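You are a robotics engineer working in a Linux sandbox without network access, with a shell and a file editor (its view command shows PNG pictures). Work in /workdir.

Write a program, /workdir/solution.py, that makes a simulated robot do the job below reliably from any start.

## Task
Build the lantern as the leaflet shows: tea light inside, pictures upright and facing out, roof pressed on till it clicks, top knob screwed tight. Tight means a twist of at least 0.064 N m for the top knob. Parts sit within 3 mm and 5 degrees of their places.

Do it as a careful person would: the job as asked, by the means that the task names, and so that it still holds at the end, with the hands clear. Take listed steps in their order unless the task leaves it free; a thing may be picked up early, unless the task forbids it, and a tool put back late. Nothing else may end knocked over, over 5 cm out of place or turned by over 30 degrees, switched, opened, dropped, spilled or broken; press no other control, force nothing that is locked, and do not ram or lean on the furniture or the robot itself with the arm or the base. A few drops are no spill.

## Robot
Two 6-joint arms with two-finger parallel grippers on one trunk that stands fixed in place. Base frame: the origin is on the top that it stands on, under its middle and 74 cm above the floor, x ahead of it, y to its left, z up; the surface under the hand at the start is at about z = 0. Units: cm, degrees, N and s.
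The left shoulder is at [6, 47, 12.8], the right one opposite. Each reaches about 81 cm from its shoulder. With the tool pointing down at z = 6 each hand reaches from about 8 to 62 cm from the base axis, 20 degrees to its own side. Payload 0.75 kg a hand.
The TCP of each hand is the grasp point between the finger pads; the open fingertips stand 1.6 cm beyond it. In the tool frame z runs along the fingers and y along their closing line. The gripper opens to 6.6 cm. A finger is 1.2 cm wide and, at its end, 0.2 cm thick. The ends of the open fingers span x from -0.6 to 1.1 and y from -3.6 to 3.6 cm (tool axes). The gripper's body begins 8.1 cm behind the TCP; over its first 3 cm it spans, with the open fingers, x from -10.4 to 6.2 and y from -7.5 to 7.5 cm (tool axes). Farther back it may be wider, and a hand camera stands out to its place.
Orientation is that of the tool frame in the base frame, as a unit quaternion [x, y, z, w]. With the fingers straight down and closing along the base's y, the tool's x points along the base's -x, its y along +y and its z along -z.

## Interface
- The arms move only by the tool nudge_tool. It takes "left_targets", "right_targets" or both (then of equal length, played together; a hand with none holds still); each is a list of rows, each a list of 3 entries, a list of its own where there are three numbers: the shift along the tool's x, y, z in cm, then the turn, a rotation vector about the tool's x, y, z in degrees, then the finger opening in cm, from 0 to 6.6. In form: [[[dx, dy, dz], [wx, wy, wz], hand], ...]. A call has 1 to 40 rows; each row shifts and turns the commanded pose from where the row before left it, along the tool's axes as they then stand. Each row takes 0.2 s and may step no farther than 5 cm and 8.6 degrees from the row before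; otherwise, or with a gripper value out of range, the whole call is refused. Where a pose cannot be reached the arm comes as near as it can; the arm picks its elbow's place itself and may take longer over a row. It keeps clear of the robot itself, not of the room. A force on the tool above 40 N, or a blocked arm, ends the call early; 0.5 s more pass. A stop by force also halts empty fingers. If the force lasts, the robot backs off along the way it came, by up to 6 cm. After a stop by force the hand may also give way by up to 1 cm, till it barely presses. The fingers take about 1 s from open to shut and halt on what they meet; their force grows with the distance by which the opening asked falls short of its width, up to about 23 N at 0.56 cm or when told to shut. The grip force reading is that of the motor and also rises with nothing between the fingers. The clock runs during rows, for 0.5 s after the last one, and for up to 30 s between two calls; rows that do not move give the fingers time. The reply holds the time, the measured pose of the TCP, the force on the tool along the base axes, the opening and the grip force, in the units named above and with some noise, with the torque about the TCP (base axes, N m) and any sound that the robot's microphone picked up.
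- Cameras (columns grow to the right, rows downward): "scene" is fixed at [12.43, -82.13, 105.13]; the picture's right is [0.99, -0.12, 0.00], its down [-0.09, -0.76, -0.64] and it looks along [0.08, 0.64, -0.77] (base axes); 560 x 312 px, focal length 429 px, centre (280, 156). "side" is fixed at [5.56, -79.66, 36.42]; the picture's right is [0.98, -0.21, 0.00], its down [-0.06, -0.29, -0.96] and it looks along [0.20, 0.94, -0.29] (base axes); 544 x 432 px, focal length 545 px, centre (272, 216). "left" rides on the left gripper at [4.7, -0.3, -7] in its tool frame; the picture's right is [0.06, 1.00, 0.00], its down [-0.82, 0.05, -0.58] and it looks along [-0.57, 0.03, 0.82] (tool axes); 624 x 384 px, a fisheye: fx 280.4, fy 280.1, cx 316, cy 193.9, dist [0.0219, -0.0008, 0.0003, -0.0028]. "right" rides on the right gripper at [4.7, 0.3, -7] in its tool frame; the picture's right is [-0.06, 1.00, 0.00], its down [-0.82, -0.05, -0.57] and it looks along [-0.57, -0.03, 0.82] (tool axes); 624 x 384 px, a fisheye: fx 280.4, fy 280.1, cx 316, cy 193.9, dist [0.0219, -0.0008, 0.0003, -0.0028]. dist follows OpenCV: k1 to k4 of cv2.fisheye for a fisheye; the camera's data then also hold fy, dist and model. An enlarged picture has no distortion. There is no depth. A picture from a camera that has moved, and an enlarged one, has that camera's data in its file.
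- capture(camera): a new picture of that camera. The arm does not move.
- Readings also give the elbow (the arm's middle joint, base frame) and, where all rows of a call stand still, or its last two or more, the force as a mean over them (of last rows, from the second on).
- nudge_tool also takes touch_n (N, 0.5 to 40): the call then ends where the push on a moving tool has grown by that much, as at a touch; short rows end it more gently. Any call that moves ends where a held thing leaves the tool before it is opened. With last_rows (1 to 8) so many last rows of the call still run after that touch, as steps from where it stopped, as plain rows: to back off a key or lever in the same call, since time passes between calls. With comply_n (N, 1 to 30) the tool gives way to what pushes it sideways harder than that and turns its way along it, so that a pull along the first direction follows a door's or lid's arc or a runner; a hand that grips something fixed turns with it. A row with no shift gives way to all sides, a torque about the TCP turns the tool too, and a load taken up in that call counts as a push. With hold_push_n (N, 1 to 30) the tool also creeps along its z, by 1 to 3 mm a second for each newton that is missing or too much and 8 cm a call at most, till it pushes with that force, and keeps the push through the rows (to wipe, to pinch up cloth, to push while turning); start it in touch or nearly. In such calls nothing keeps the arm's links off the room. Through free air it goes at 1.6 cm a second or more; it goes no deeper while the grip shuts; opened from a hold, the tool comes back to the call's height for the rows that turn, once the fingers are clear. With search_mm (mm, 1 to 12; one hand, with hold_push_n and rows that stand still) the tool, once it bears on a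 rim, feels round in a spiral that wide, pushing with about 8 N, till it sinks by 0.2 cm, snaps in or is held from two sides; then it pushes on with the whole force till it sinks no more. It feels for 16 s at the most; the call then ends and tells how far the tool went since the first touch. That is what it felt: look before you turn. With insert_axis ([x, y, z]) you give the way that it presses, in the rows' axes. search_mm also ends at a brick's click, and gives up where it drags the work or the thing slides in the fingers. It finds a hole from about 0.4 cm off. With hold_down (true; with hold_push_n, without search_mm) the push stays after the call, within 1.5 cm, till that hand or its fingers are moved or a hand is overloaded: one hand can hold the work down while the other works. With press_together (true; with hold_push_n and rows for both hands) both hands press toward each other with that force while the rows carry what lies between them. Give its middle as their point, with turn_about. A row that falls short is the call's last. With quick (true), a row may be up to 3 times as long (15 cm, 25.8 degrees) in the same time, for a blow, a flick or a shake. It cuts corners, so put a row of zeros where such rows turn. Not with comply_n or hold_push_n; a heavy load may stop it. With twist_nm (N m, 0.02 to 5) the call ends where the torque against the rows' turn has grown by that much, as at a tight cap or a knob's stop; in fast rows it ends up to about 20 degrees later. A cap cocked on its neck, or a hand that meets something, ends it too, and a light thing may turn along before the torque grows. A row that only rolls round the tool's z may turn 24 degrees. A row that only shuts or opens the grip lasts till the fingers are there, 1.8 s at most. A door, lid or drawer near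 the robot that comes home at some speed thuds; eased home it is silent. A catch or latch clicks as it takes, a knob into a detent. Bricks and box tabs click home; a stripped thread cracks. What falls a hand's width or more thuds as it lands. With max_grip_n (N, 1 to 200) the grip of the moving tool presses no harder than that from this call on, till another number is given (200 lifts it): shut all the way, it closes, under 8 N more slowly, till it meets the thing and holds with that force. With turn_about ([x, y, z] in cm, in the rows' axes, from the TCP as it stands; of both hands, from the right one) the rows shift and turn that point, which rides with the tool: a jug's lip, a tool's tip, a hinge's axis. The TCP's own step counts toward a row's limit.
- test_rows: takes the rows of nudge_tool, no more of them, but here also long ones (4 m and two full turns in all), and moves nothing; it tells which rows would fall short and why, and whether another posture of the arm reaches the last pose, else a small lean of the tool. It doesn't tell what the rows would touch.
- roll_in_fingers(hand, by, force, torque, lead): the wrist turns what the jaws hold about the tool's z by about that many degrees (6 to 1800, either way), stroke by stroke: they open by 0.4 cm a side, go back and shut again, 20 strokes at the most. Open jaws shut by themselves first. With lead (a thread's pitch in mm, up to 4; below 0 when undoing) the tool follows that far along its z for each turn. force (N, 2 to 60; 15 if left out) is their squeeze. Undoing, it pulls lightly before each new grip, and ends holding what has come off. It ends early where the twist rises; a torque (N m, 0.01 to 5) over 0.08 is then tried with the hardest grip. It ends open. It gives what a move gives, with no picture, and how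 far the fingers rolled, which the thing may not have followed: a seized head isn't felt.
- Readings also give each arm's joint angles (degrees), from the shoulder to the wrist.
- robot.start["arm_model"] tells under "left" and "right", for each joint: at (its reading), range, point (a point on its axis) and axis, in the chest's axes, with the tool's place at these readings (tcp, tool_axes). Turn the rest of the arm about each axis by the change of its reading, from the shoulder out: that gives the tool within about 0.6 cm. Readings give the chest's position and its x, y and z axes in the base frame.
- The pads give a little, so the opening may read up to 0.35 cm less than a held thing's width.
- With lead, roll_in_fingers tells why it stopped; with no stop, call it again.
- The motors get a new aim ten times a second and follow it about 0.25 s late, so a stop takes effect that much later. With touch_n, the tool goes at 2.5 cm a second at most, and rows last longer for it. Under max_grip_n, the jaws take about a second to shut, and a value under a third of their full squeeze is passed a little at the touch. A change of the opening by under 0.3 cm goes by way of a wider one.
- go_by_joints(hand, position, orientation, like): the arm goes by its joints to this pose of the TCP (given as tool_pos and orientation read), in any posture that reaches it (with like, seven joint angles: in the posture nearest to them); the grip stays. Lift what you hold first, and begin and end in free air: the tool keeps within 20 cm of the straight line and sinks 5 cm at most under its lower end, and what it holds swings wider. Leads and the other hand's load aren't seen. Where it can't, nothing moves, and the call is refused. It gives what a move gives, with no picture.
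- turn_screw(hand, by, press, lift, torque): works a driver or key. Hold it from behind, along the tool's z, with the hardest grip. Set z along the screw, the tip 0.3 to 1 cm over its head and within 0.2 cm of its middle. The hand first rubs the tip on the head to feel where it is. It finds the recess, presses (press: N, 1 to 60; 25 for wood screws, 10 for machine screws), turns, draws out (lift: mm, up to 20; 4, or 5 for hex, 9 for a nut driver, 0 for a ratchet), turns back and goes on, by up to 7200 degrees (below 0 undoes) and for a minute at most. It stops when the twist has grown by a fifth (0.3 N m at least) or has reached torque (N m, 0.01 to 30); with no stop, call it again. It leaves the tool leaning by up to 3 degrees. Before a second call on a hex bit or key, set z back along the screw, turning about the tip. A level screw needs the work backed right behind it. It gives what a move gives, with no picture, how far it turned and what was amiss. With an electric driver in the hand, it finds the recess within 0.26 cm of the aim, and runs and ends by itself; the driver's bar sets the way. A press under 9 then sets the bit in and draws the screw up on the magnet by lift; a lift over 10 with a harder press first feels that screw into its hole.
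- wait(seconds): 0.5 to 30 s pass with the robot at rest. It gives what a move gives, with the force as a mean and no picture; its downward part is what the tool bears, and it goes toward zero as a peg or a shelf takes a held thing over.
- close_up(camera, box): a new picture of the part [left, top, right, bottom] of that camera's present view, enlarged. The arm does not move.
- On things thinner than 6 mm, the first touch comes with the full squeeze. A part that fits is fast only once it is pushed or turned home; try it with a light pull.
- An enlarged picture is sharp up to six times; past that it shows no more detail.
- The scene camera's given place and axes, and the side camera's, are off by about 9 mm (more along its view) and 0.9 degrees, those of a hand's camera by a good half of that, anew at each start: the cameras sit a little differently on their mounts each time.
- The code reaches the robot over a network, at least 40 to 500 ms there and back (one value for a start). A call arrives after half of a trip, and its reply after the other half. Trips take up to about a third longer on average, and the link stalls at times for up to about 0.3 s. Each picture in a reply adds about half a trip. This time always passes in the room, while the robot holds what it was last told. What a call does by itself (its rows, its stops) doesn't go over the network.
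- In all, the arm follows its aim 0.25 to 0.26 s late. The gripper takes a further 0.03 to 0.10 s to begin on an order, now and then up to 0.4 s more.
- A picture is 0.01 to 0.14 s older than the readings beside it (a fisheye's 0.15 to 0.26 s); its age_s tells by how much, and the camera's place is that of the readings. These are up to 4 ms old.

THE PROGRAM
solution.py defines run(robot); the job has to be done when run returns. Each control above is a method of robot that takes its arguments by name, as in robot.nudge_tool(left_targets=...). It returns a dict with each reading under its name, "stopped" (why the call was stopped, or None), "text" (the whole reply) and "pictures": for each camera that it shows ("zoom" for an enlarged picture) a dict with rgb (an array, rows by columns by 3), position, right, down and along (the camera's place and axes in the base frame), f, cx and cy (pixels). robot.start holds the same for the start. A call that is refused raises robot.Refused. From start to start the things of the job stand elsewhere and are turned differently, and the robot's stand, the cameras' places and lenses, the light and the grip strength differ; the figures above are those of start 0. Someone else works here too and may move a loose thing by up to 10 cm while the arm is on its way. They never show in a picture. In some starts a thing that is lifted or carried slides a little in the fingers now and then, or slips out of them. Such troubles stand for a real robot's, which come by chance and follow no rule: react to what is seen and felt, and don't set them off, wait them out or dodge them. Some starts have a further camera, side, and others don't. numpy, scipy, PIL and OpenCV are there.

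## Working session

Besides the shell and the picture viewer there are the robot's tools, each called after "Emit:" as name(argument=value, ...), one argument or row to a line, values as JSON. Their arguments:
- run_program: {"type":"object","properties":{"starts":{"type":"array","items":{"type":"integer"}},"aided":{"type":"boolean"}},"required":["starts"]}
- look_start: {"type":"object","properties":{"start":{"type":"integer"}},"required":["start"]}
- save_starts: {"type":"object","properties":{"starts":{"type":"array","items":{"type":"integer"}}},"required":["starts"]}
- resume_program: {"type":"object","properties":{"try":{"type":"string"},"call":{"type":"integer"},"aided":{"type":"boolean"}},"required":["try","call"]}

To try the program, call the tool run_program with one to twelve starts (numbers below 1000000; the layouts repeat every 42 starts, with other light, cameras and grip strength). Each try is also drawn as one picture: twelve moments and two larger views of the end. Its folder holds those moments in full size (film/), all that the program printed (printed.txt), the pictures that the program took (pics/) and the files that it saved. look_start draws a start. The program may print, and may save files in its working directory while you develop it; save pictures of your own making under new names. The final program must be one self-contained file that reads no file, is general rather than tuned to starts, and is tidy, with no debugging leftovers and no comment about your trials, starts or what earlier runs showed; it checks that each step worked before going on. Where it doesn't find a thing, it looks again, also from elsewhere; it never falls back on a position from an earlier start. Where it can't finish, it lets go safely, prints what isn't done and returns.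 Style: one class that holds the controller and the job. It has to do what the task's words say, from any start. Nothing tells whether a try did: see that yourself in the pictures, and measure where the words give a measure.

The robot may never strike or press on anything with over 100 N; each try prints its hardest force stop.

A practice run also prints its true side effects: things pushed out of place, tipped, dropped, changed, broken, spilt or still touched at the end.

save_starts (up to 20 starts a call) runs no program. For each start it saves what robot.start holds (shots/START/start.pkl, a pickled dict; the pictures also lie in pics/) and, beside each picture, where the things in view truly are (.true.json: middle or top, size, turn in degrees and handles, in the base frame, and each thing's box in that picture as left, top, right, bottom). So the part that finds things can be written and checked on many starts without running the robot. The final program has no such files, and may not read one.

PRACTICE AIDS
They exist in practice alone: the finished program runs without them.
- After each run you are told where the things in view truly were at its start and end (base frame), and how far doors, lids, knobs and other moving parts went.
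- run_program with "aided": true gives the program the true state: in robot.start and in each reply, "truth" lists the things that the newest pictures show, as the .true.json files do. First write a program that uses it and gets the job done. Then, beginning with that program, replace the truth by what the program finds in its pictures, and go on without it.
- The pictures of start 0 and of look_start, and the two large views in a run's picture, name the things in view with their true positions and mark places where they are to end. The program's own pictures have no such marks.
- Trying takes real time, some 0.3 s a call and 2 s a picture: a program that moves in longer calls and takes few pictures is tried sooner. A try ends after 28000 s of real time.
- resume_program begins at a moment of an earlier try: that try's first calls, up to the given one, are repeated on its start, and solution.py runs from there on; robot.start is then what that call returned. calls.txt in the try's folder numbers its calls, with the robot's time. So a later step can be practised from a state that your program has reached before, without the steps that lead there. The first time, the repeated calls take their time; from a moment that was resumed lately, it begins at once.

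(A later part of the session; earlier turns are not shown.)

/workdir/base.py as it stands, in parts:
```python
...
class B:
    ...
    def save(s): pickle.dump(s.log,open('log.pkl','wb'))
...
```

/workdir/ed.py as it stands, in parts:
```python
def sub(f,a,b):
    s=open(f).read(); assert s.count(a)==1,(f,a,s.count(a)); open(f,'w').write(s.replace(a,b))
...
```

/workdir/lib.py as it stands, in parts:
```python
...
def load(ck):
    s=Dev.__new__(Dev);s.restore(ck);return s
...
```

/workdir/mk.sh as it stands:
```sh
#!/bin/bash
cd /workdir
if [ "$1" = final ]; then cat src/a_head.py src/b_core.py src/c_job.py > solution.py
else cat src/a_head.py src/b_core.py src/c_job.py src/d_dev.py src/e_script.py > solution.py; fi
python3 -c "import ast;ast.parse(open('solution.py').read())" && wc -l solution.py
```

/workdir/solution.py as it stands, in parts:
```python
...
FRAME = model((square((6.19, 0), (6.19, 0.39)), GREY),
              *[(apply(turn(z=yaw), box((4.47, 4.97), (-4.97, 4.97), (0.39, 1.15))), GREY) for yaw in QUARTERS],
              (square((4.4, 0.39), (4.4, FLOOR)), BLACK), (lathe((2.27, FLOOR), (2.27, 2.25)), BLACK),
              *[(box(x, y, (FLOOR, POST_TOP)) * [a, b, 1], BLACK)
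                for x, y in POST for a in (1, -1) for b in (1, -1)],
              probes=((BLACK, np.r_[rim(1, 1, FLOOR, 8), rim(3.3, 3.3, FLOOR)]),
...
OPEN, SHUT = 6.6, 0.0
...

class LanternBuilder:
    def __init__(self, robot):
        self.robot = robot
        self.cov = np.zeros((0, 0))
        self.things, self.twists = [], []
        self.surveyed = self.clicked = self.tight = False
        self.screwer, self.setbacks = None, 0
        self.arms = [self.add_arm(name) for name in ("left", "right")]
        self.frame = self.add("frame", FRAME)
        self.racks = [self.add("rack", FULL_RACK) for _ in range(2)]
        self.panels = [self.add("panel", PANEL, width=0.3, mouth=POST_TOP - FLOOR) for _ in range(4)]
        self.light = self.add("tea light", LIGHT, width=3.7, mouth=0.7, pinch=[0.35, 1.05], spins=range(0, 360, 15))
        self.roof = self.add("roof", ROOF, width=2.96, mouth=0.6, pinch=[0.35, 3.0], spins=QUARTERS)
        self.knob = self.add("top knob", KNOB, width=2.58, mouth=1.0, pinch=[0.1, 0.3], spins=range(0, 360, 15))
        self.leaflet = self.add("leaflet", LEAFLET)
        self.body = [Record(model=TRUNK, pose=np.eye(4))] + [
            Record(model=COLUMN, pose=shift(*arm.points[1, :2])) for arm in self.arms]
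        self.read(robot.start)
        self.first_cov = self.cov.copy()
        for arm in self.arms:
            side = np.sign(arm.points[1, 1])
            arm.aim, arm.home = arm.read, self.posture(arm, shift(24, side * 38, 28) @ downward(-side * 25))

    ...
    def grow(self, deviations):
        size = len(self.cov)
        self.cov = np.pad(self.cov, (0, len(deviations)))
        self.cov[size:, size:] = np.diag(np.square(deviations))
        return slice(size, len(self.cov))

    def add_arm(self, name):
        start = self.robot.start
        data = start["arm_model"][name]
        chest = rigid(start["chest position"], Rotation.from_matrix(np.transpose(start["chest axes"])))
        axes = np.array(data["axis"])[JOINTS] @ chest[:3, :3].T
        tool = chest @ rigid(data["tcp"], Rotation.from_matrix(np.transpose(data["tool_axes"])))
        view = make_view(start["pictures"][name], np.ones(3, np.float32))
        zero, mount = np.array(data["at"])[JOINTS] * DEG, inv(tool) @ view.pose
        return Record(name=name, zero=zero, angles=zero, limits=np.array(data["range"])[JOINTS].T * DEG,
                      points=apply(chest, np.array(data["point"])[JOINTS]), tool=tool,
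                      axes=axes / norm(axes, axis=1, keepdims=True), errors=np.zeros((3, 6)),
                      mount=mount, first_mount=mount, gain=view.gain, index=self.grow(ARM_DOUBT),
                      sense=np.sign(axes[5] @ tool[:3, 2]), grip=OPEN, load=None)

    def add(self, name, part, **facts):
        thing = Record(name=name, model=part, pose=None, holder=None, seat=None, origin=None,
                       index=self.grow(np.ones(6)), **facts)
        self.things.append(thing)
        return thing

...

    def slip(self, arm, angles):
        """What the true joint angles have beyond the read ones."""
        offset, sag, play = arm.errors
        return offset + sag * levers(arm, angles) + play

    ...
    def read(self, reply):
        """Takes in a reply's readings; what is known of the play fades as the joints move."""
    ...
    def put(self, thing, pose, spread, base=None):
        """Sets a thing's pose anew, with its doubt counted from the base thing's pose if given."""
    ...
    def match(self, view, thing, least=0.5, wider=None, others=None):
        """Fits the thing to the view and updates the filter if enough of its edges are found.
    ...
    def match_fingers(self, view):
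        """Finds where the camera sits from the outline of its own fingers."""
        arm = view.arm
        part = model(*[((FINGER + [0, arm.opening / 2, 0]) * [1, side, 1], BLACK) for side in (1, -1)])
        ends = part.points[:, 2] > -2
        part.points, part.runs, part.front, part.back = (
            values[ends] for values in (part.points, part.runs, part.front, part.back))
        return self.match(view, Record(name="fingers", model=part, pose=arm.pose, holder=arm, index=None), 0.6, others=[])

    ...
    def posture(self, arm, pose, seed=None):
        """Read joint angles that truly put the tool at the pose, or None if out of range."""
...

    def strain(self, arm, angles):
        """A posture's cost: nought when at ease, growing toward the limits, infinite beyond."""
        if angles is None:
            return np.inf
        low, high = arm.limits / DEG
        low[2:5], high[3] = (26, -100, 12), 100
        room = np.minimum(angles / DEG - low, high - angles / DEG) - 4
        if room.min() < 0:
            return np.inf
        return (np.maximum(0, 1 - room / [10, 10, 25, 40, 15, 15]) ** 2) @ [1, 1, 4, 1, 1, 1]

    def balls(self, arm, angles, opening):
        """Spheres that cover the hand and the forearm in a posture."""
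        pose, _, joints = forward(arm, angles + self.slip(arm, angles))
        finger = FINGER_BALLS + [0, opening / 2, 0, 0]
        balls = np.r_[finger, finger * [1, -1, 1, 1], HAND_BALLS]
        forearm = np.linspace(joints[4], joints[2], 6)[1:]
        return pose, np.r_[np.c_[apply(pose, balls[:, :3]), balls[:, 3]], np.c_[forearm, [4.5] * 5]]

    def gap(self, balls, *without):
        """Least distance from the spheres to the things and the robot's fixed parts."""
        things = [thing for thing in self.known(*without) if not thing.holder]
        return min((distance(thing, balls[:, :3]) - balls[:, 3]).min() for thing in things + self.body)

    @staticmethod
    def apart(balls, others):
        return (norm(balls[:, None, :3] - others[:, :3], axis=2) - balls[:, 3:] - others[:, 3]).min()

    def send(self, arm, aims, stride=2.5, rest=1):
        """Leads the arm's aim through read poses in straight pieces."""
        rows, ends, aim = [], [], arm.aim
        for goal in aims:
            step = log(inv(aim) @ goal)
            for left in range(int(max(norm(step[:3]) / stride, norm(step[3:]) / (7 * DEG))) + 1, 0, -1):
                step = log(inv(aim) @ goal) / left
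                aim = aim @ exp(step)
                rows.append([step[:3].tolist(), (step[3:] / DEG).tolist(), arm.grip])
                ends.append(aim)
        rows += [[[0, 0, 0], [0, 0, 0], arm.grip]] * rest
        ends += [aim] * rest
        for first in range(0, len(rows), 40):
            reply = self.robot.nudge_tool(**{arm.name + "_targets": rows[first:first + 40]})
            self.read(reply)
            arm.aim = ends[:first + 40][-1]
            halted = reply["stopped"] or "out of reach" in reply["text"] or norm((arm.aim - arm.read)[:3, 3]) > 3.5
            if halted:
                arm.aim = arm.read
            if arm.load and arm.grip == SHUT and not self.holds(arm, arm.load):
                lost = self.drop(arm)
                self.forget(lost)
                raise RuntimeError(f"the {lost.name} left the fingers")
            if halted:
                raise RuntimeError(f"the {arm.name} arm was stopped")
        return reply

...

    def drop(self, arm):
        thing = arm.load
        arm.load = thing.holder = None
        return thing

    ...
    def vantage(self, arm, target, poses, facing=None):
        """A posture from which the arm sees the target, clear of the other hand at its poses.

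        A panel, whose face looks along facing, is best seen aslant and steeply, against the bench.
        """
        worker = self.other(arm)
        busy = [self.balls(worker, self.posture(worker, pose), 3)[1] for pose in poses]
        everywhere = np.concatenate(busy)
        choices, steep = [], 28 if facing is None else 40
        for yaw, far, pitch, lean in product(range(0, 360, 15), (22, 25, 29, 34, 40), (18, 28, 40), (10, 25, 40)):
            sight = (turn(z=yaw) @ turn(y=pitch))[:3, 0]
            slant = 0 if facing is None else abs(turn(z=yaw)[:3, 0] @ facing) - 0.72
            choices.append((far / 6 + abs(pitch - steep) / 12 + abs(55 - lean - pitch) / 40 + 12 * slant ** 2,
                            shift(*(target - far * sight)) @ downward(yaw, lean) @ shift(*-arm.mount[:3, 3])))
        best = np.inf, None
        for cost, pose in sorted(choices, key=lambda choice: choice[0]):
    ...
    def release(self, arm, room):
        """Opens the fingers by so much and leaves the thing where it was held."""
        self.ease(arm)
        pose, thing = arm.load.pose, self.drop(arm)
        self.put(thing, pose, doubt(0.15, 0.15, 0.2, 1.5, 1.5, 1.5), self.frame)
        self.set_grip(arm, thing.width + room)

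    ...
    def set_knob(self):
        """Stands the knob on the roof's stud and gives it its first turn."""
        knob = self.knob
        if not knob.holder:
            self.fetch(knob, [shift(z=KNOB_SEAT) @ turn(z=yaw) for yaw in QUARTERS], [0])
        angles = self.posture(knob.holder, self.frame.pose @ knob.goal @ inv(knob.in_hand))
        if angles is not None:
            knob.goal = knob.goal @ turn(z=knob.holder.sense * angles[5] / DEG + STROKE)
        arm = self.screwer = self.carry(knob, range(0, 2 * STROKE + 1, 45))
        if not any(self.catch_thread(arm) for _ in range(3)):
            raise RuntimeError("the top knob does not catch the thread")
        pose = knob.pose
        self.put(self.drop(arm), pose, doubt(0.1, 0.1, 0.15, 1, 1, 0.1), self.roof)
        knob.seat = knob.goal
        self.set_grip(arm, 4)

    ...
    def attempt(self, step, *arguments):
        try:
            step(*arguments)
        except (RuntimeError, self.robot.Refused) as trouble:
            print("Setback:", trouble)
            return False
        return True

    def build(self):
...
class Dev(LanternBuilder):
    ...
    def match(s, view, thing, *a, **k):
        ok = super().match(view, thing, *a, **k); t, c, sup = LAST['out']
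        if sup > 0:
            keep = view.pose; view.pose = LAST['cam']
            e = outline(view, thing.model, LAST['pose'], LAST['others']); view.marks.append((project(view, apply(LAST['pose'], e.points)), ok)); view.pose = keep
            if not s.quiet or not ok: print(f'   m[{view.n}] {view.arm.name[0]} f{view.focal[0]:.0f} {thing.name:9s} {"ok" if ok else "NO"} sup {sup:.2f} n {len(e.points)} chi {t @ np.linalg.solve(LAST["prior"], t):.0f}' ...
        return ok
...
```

```bash
cd /workdir && tail -c +29001 src/c_job.py; echo ------; cat src/d_dev.py src/e_script.py
```

```text
------


# ================================================================ development only
import pickle, time, os, sys, traceback
np.set_printoptions(suppress=True, linewidth=200, precision=2)
def tw(T): x = log(T); return np.r_[x[:3], x[3:] / DEG]
class Tap:
    def __init__(s, robot): s.robot = robot; s.start = robot.start; s.Refused = robot.Refused; s.n = 0; s.tape = [('start', {}, robot.start)]; s.truth = None; s.last = robot.start
    def __getattr__(s, name):
        def call(**kw):
            r = getattr(s.robot, name)(**kw); s.n += 1
            s.tape.append((name, kw, {k: ({c: {a: b for a, b in p.items() if a != 'rgb'} for c, p in v.items()} if k == 'pictures' else v) for k, v in r.items()}))
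            if 'clock' in r: s.last = r
            if r.get('truth'): s.truth = r['truth']
            extra = [l for l in r['text'].split('\n') if not l.startswith(('left_', 'right_', 'chest', 'clock', 'taken')) and 'joints allow' not in l and 'of its own' not in l]
            if extra or r['stopped']: print(f'  [{s.n}] {name}:', r['stopped'], ' | '.join(extra)[:400])
            return r
        return call
_fit = fit; LAST = {}
def fit(view, part, pose, others, prior):
    out = _fit(view, part, pose, others, prior); LAST.update(out=out, pose=pose @ exp(out[0]), others=others, prior=prior, cam=view.pose); return out
class Dev(LanternBuilder):
    shots = []; quiet = False
    def look(s, arm, *a, **k):
        v = super().look(arm, *a, **k); v.n = s.robot.n; v.marks = []; Dev.shots.append(Record(n=v.n, name=arm.name, im=np.clip(v.smooth, 0, 255).astype(np.uint8), marks=v.marks)); return v
    def match(s, view, thing, *a, **k):
        ok = super().match(view, thing, *a, **k); t, c, sup = LAST['out']
        if sup > 0:
            keep = view.pose; view.pose = LAST['cam']
            e = outline(view, thing.model, LAST['pose'], LAST['others']); view.marks.append((project(view, apply(LAST['pose'], e.points)), ok)); view.pose = keep
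            if not s.quiet or not ok: print(f'   m[{view.n}] {view.arm.name[0]} f{view.focal[0]:.0f} {thing.name:9s} {"ok" if ok else "NO"} sup {sup:.2f} n {len(e.points)} chi {t @ np.linalg.solve(LAST["prior"], t):.0f}', np.r_[t[:3], t[3:] / DEG])
        return ok
    def read_picture(s, view, panel):
        n = s.robot.n; super().read_picture(view, panel)
        if s.robot.n > n: print('   PIC', panel.pose[:2, 3], 'near side' if view.pose[0, 3] < panel.pose[0, 3] else 'far side', round(panel.evidence, 1), '+' if panel.pose[0, 0] > 0 else '-')
    def route(s, arm, angles):
        p, sp = super().route(arm, angles)
        if sp < -0.4: print('  route spare', arm.name, round(sp, 1))
        return p, sp
    def steer(s, arm, anchor, target, rise, *a):
        super().steer(arm, anchor, target, rise, *a); o = s.offset(arm, anchor, target)
        if not s.quiet: print(f'    st[{s.robot.n}] {rise:5.2f} off', np.r_[o[:3], o[3:] / DEG], 'lag', (arm.aim - arm.read)[:3, 3], 'F', s.robot.last[arm.name + '_wrist_force'], arm.opening)
    count = None
    def steps_left(s):
        left = super().steps_left()
        if len(left) != s.count: s.count = len(left); s.keep(f's{9 - len(left)}'); s.truth()
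        return left
    def truth(s, only=''):
        for t in s.robot.truth or []:
            if only in t['name'] and 'leaflet' not in t['name']: print('   TRUE', t['name'], t.get('centre'), 'yaw', t.get('yaw'), 'tilt', t.get('tilt'))
    def attempt(s, step, *a):
        def go():
            try: step(*a)
            except Exception: print('   ' + traceback.format_exc().replace('\n', '\n   ')[-900:]); raise
        return super().attempt(go)
    def back_off(s, arm):
        if arm is s.arms[0]: s.keep(f'b{s.robot.n}'); s.truth()
        super().back_off(arm)
    def press_roof(s, arm):
        print(f'## [{s.robot.n}] press_roof'); super().press_roof(arm)
    def grasp(s, arm, thing, grip):
        print(f'## [{s.robot.n}] grasp', thing.name, arm.name, 'at', tw(thing.pose), 'grip', tw(grip)); super().grasp(arm, thing, grip)
    def set_down(s, arm, place):
        print(f'## [{s.robot.n}] set_down', tw(place)); super().set_down(arm, place)
    def look_out(s, arm, pose):
        print(f'## [{s.robot.n}] look_out', arm.name, pose[:3, 3]); return super().look_out(arm, pose)
    def line_up(s, arm, seat):
        print(f'## [{s.robot.n}] line_up'); super().line_up(arm, seat)
    def watch(s, arm, thing):
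        ok = super().watch(arm, thing); print(f'   W[{s.robot.n}]', thing.name, ok, tw(inv(s.frame.pose @ thing.goal) @ thing.pose), 'hand', tw(inv(arm.pose) @ thing.pose)[:3], (inv(arm.pose) @ thing.pose)[:3, 2] / DEG); return ok
    def leave(s, arm, *a):
        print(f'## [{s.robot.n}] leave', tw(inv(s.frame.pose @ arm.load.goal) @ arm.load.pose)); super().leave(arm, *a)
    def stroke(s, arm, *a):
        e = lambda: apply(inv(s.roof.pose) @ arm.pose, PINCH * [0, 0, 1]); n = len(s.twists)
        print(f'## [{s.robot.n}] stroke knob', tw(inv(s.roof.pose) @ s.knob.pose)[:5], 'tips', e(), 'lag', (arm.aim - arm.read)[:3, 3]); ok = super().stroke(arm, *a)
        print('     twists', *[round(t * 100) for t in s.twists[n:]], 'tips', e(), 'tight', ok); s.truth('knob'); return ok
    def wind_back(s, arm):
        super().wind_back(arm); print('   thread left', round(s.thread_left(), 2))
    def catch_thread(s, arm):
        print(f'## [{s.robot.n}] catch_thread'); ok = super().catch_thread(arm); print('   caught', ok, round(s.thread_left(), 2)); s.truth('knob'); return ok
    def loosen(s, thing, d):
        if d.max() > 0.0225: print('   WIDE', thing.name)
        super().loosen(thing, d)
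    def report(s):
        for t in s.known(): print('   ', t.name, tw(t.pose), np.sqrt(np.diag(s.cov[t.index, t.index]))[:3], *([round(t.evidence, 1), round(getattr(t, 'contrast', -1), 2)] if t.name == 'panel' else []))
        for a in s.arms: print('   ', a.name, *(a.errors / DEG), a.mount[:3, 3])
    def keep(s, tag):
        print(f'== checkpoint {tag} call {s.robot.n} clock {s.robot.last["clock"]}')
        pickle.dump({k: v for k, v in s.__dict__.items() if k != 'robot'}, open(f'ck_{tag}.pkl', 'wb'))
    def restore(s, f):
        s.__dict__.update(pickle.load(open(f, 'rb')))
        for t in s.panels:
            if t.seat is not None: t.seat = min(PANEL_SEATS, key=lambda p: norm(p - t.seat))
            if hasattr(t, 'goal'): t.goal = min(PANEL_SEATS, key=lambda p: norm(p - t.goal))
        if hasattr(s, 'nest'): s.things = s.things[1:]; del s.nest
        for t, m in zip(s.things, [FRAME, RACK, RACK] + [PANEL] * 4 + [LIGHT, ROOF, KNOB, LEAFLET]): t.model = m
    def dump(s):
        os.makedirs('ov', exist_ok=True)
        for v in Dev.shots:
            im = np.ascontiguousarray((255 * (v.im[..., ::-1] / 255.) ** 0.75).astype(np.uint8))
            for uv, ok in v.marks:
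                for u in uv: cv2.circle(im, (int(u[0] * 8), int(u[1] * 8)), 7, (0, 255, 0) if ok else (255, 0, 255), -1, cv2.LINE_AA, 3)
            cv2.imwrite(f'ov/{v.n:04d}_{v.name}.jpg', im, [1, 88])
        if TAPE: pickle.dump(s.robot.tape, open('tape.pkl', 'wb'))
TAPE = True
def run(robot):
    t0 = time.process_time(); s = Dev.__new__(Dev); tap = Tap(robot); out = sys.stdout; sys.stdout = open('log.txt', 'w', 1)
    try:
        if RESUME: s.robot = tap; s.restore(RESUME[0]); tap.n = RESUME[1]
        else: s.__init__(tap)
        script(s)
    except BaseException as e:
        print(traceback.format_exc())
        if not isinstance(e, Exception): raise
    finally:
        s.dump(); print('calls', tap.n, 'pictures', len(Dev.shots), 'cpu', round(time.process_time() - t0), 'clock', tap.last['clock'])
        sys.stdout.close(); sys.stdout = out
        for l in [l for l in open('log.txt') if l.startswith(('Setback', 'Not done', 'The lantern', 'calls', 'Traceback'))][-8:]: print(l.strip()[:100])
RESUME = None
def script(s):
    s.build(); s.report()
```

```bash
cd /workdir && ls runs/034_start45 runs/034_start45/film | head -40; ls start0/pics; ls pics tmp | head -40
```

```text
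runs/034_start45:
calls.txt
ck_s0.pkl
ck_s1.pkl
ck_s2.pkl
ck_s3.pkl
ck_s4.pkl
ck_s5.pkl
ck_s6.pkl
ck_s7.pkl
ck_s8.pkl
ck_s9.pkl
film
film.png
log.txt
ov
pics
printed.txt
solution.py
tape.pkl

runs/034_start45/film:
00_0s.png
01_61s.png
02_83s.png
03_118s.png
04_171s.png
05_212s.png
06_293s.png
07_368s.png
08_511s.png
09_705s.png
10_782s.png
11_891s.png
000_left.json
000_left.png
000_right.json
000_right.png
000_scene.json
000_scene.png
000_side.json
000_side.png
pics:

tmp:
a.jpg
a.png
b.png
cams.pkl
f.py
faces.pkl
fcams.pkl
ov
p1.txt
p2.txt
pics.png
v.png
x.py
```

View /workdir/start0/pics/000_side.png

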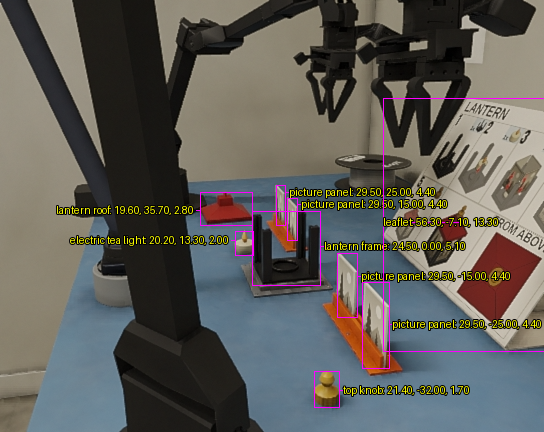

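```bash
cd /workdir && ls runs | head -12; ls runs/001*/pics | head -30; python3 -c "
from PIL import Image
im=Image.open('runs/034_start45/film.png'); print(im.size)"
```

```text
003_start0
004_start0
005_start0
006_start0
007_start17
008_start0
009_start0
010_start0
011_start0
012_start0
013_start0
014_start0
(1280, 1000)ls: cannot access 'runs/001*/pics': No such file or directory
```

View /workdir/runs/034_start45/film.png

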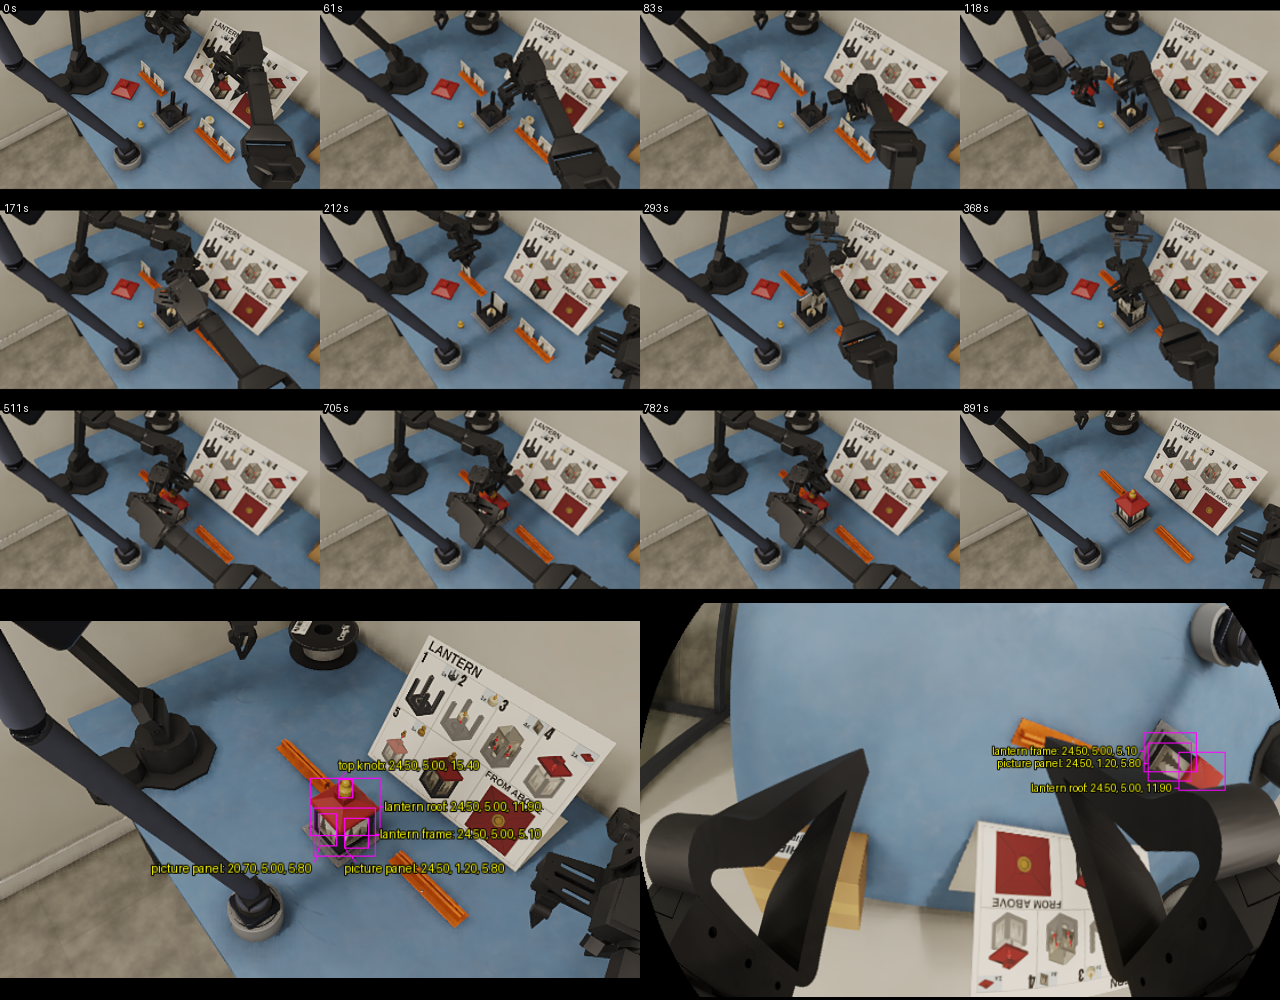

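```bash
cd /workdir && ls runs/003_start0/pics | head -20; ls runs/004_start0/pics | head -20; ls shots | head -50; python3 - <<'E'
from PIL import Image
import glob
fs=sorted(glob.glob('runs/034_start45/film/*.png')); im=Image.open(fs[-1]); print(im.size)
w,h=im.size
im.crop((int(w*0.55),0,w,int(h*0.75))).resize((int(w*0.45*4),int(h*0.75*4)),Image.LANCZOS).save('/tmp/leaf.png')
E
```

```text
000_left.json
000_left.png
000_right.json
000_right.png
000_scene.json
000_scene.png
000_side.json
000_side.png
003_left.json
003_left.png
005_left.json
005_left.png
008_side.json
008_side.png
009_zoom.json
009_zoom.png
010_zoom.json
010_zoom.png
011_zoom.json
011_zoom.png
000_left.json
000_left.png
000_right.json
000_right.png
000_scene.json
000_scene.png
000_side.json
000_side.png
0
1
10
11
12
13
14
15
16
17
18
19
2
20
21
22
23
24
25
26
27
28
29
3
30
31
32
33
34
35
36
37
38
39
4
5
6
7
8
9
(640, 400)
```

View /tmp/leaf.png

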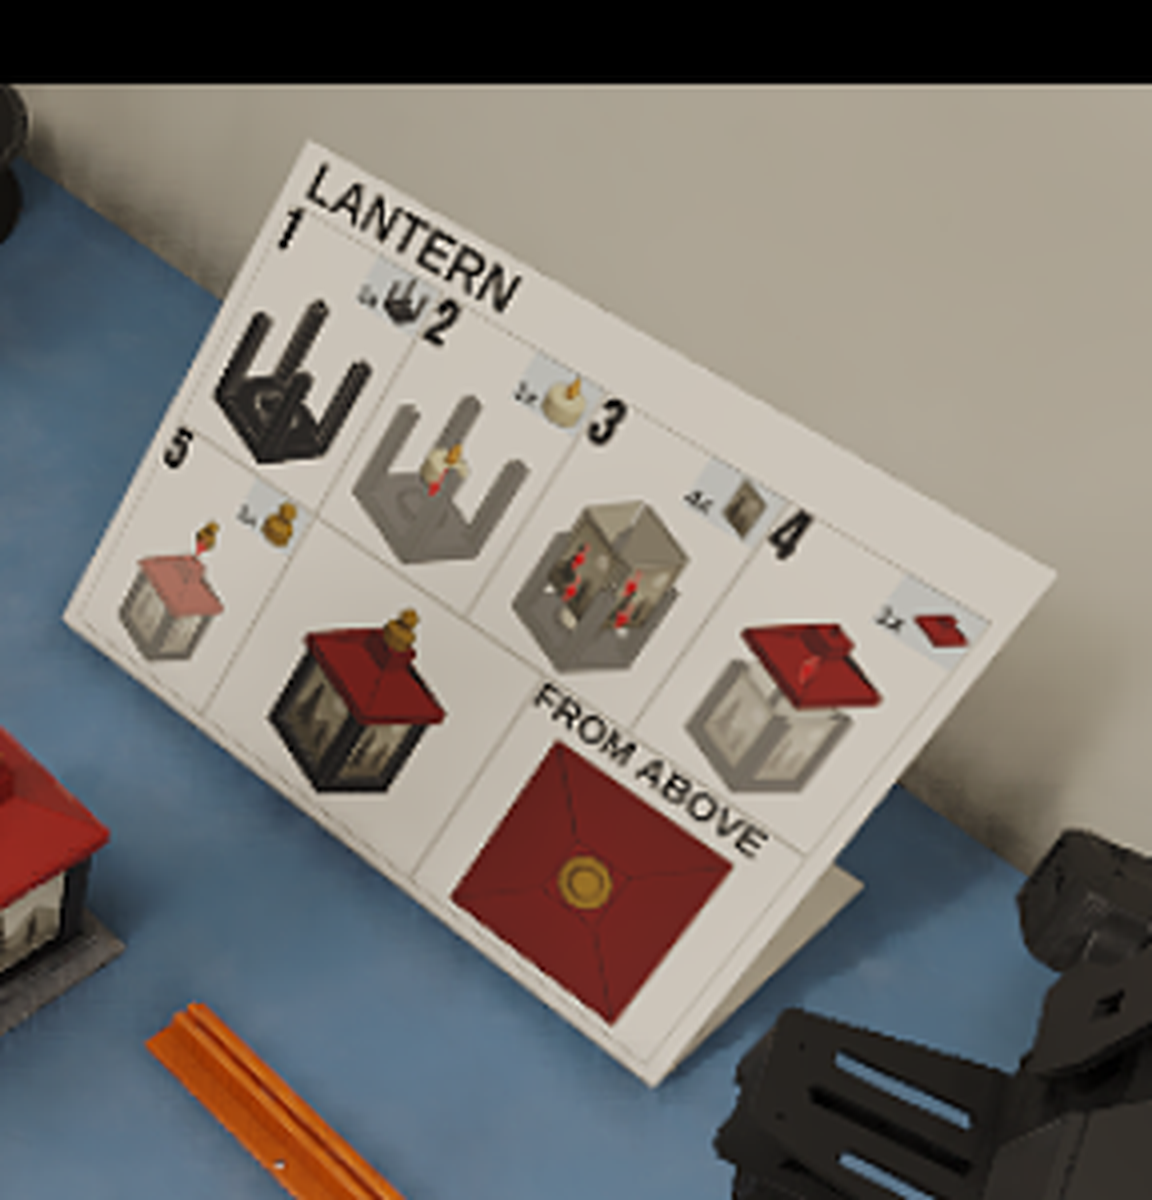

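```bash
cd /workdir && cp -r src src_bak6 && cat ed.py && python3 - <<'E'
from ed import *
sub(B, '''        return self.match(view, Record(name="fingers", model=part, pose=arm.pose, holder=arm, index=None), 0.6, others=[])''',
 '''        return self.match(view, Record(model=part, pose=arm.pose, holder=arm, index=None), 0.6, others=[])''')
sub(D, '''{thing.name:9s}''', '''{getattr(thing, "name", "fingers"):9s}''')
sub(B, '''sense=np.sign(axes[5] @ tool[:3, 2]), grip=OPEN, load=None)''', '''sense=np.sign(axes[5] @ tool[:3, 2]), grip=OPEN, load=None, lens=None)''')
sub(B, '''        thing = Record(name=name, model=part, pose=None, holder=None, seat=None, origin=None,
                       index=self.grow(np.ones(6)), **facts)''',
'''        """A thing to keep track of: goal is its place in the frame's axes, seat the same once it sits there."""
        thing = Record(name=name, model=part, pose=None, origin=None, holder=None, in_hand=None,
                       goal=None, seat=None, index=self.grow(np.ones(6)), **facts)''')
sub(D, "if hasattr(t, 'goal'):", "if t.goal is not None:")
sub(C, '''        busy = [self.balls(worker, self.posture(worker, pose), 3)[1] for pose in poses]
''', '''        postures = [self.posture(worker, pose) for pose in poses]
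        busy = [self.balls(worker, angles, 3)[1] for angles in postures if angles is not None]
''')
sub(C, "except (RuntimeError, self.robot.Refused) as trouble:", "except (RuntimeError, np.linalg.LinAlgError, self.robot.Refused) as trouble:")
sub(B, '''class LanternBuilder:
    def __init__''', '''class LanternBuilder:
    """The controller and the job; build() works through the leaflet's steps and checks each of them."""

    def __init__''')
sub(B, '''        self.frame = self.add("frame", FRAME)
''', '''        # width: across the grip; mouth: height over its seat at which it begins to enter;
        # pinch: where on the fingers and how high on the thing it is gripped; spins: yaws that suit the grip.
        self.frame = self.add("frame", FRAME)
''')
E
./mk.sh final && awk 'length>120{print FILENAME": "FNR": "length}' solution.py; python3 -m pyflakes solution.py 2>&1 | head; python3 - <<'E'
import ast,re
src=open('/workdir/solution.py').read(); t=ast.parse(src)
names=set()
for n in ast.walk(t):
    if isinstance(n,ast.FunctionDef): names.add(n.name)
for n in t.body:
    if isinstance(n,ast.Assign):
        for x in ast.walk(n.targets[0]):
            if isinstance(x,ast.Name): names.add(x.id)
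    if isinstance(n,(ast.Import,ast.ImportFrom)):
        for a in n.names: names.add(a.asname or a.name)
print([n for n in names if len(re.findall(r'\b'+n+r'\b',src))<2])
for n in ast.walk(t):
    if isinstance(n,ast.FunctionDef):
        used={x.id for x in ast.walk(n) if isinstance(x,ast.Name) and isinstance(x.ctx,ast.Load)}
        st={x.id for x in ast.walk(n) if isinstance(x,ast.Name) and isinstance(x.ctx,ast.Store)}|{a.arg for a in n.args.args}
        u=st-used-{'_'}
        if u: print(n.name,u)
E
```

```text
def sub(f,a,b):
    s=open(f).read(); assert s.count(a)==1,(f,a,s.count(a)); open(f,'w').write(s.replace(a,b))
A,B,C,D=['/workdir/src/'+n for n in('a_head.py','b_core.py','c_job.py','d_dev.py')]
1479 solution.py
python3.13: No module named pyflakes
['__init__']
slip {'self'}
strain {'self'}
drop {'self'}
```

```bash
cd /workdir && python3 - <<'E'
from ed import *
sub(B, "    def slip(self, arm, angles):", "    @staticmethod\n    def slip(arm, angles):")
sub(B, "    def strain(self, arm, angles):", "    @staticmethod\n    def strain(arm, angles):")
sub(B, "    def drop(self, arm):\n", "    @staticmethod\n    def unload(arm):\n")
sub(B, "lost = self.drop(arm)", "lost = self.unload(arm)")
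sub(C, "pose, thing = arm.load.pose, self.drop(arm)", "pose, thing = arm.load.pose, self.unload(arm)")
sub(C, "self.put(self.drop(arm), pose,", "self.put(self.unload(arm), pose,")
sub(C, "        postures = [self.posture(worker, pose) for pose in poses]\n", "        postures = [worker.angles] + [self.posture(worker, pose) for pose in poses]\n")
sub(C, "clear of the other hand at its poses.", "clear of the other hand now and at its poses.")
E
grep -n "drop" src/*.py; ./mk.sh final && awk 'length>120{print FILENAME": "FNR": "length}' solution.py; grep -n "print\|open(\|truth" solution.py; md5sum solution.py; cp solution.py final_v1.py
```

```text
1482 solution.py
1463:            print("Setback:", trouble)
1478:        print("Not done: " + ", ".join(left) if left else "The lantern is built.")
0353b5cd3654862a7a508602fbb8d0ab  solution.py
```

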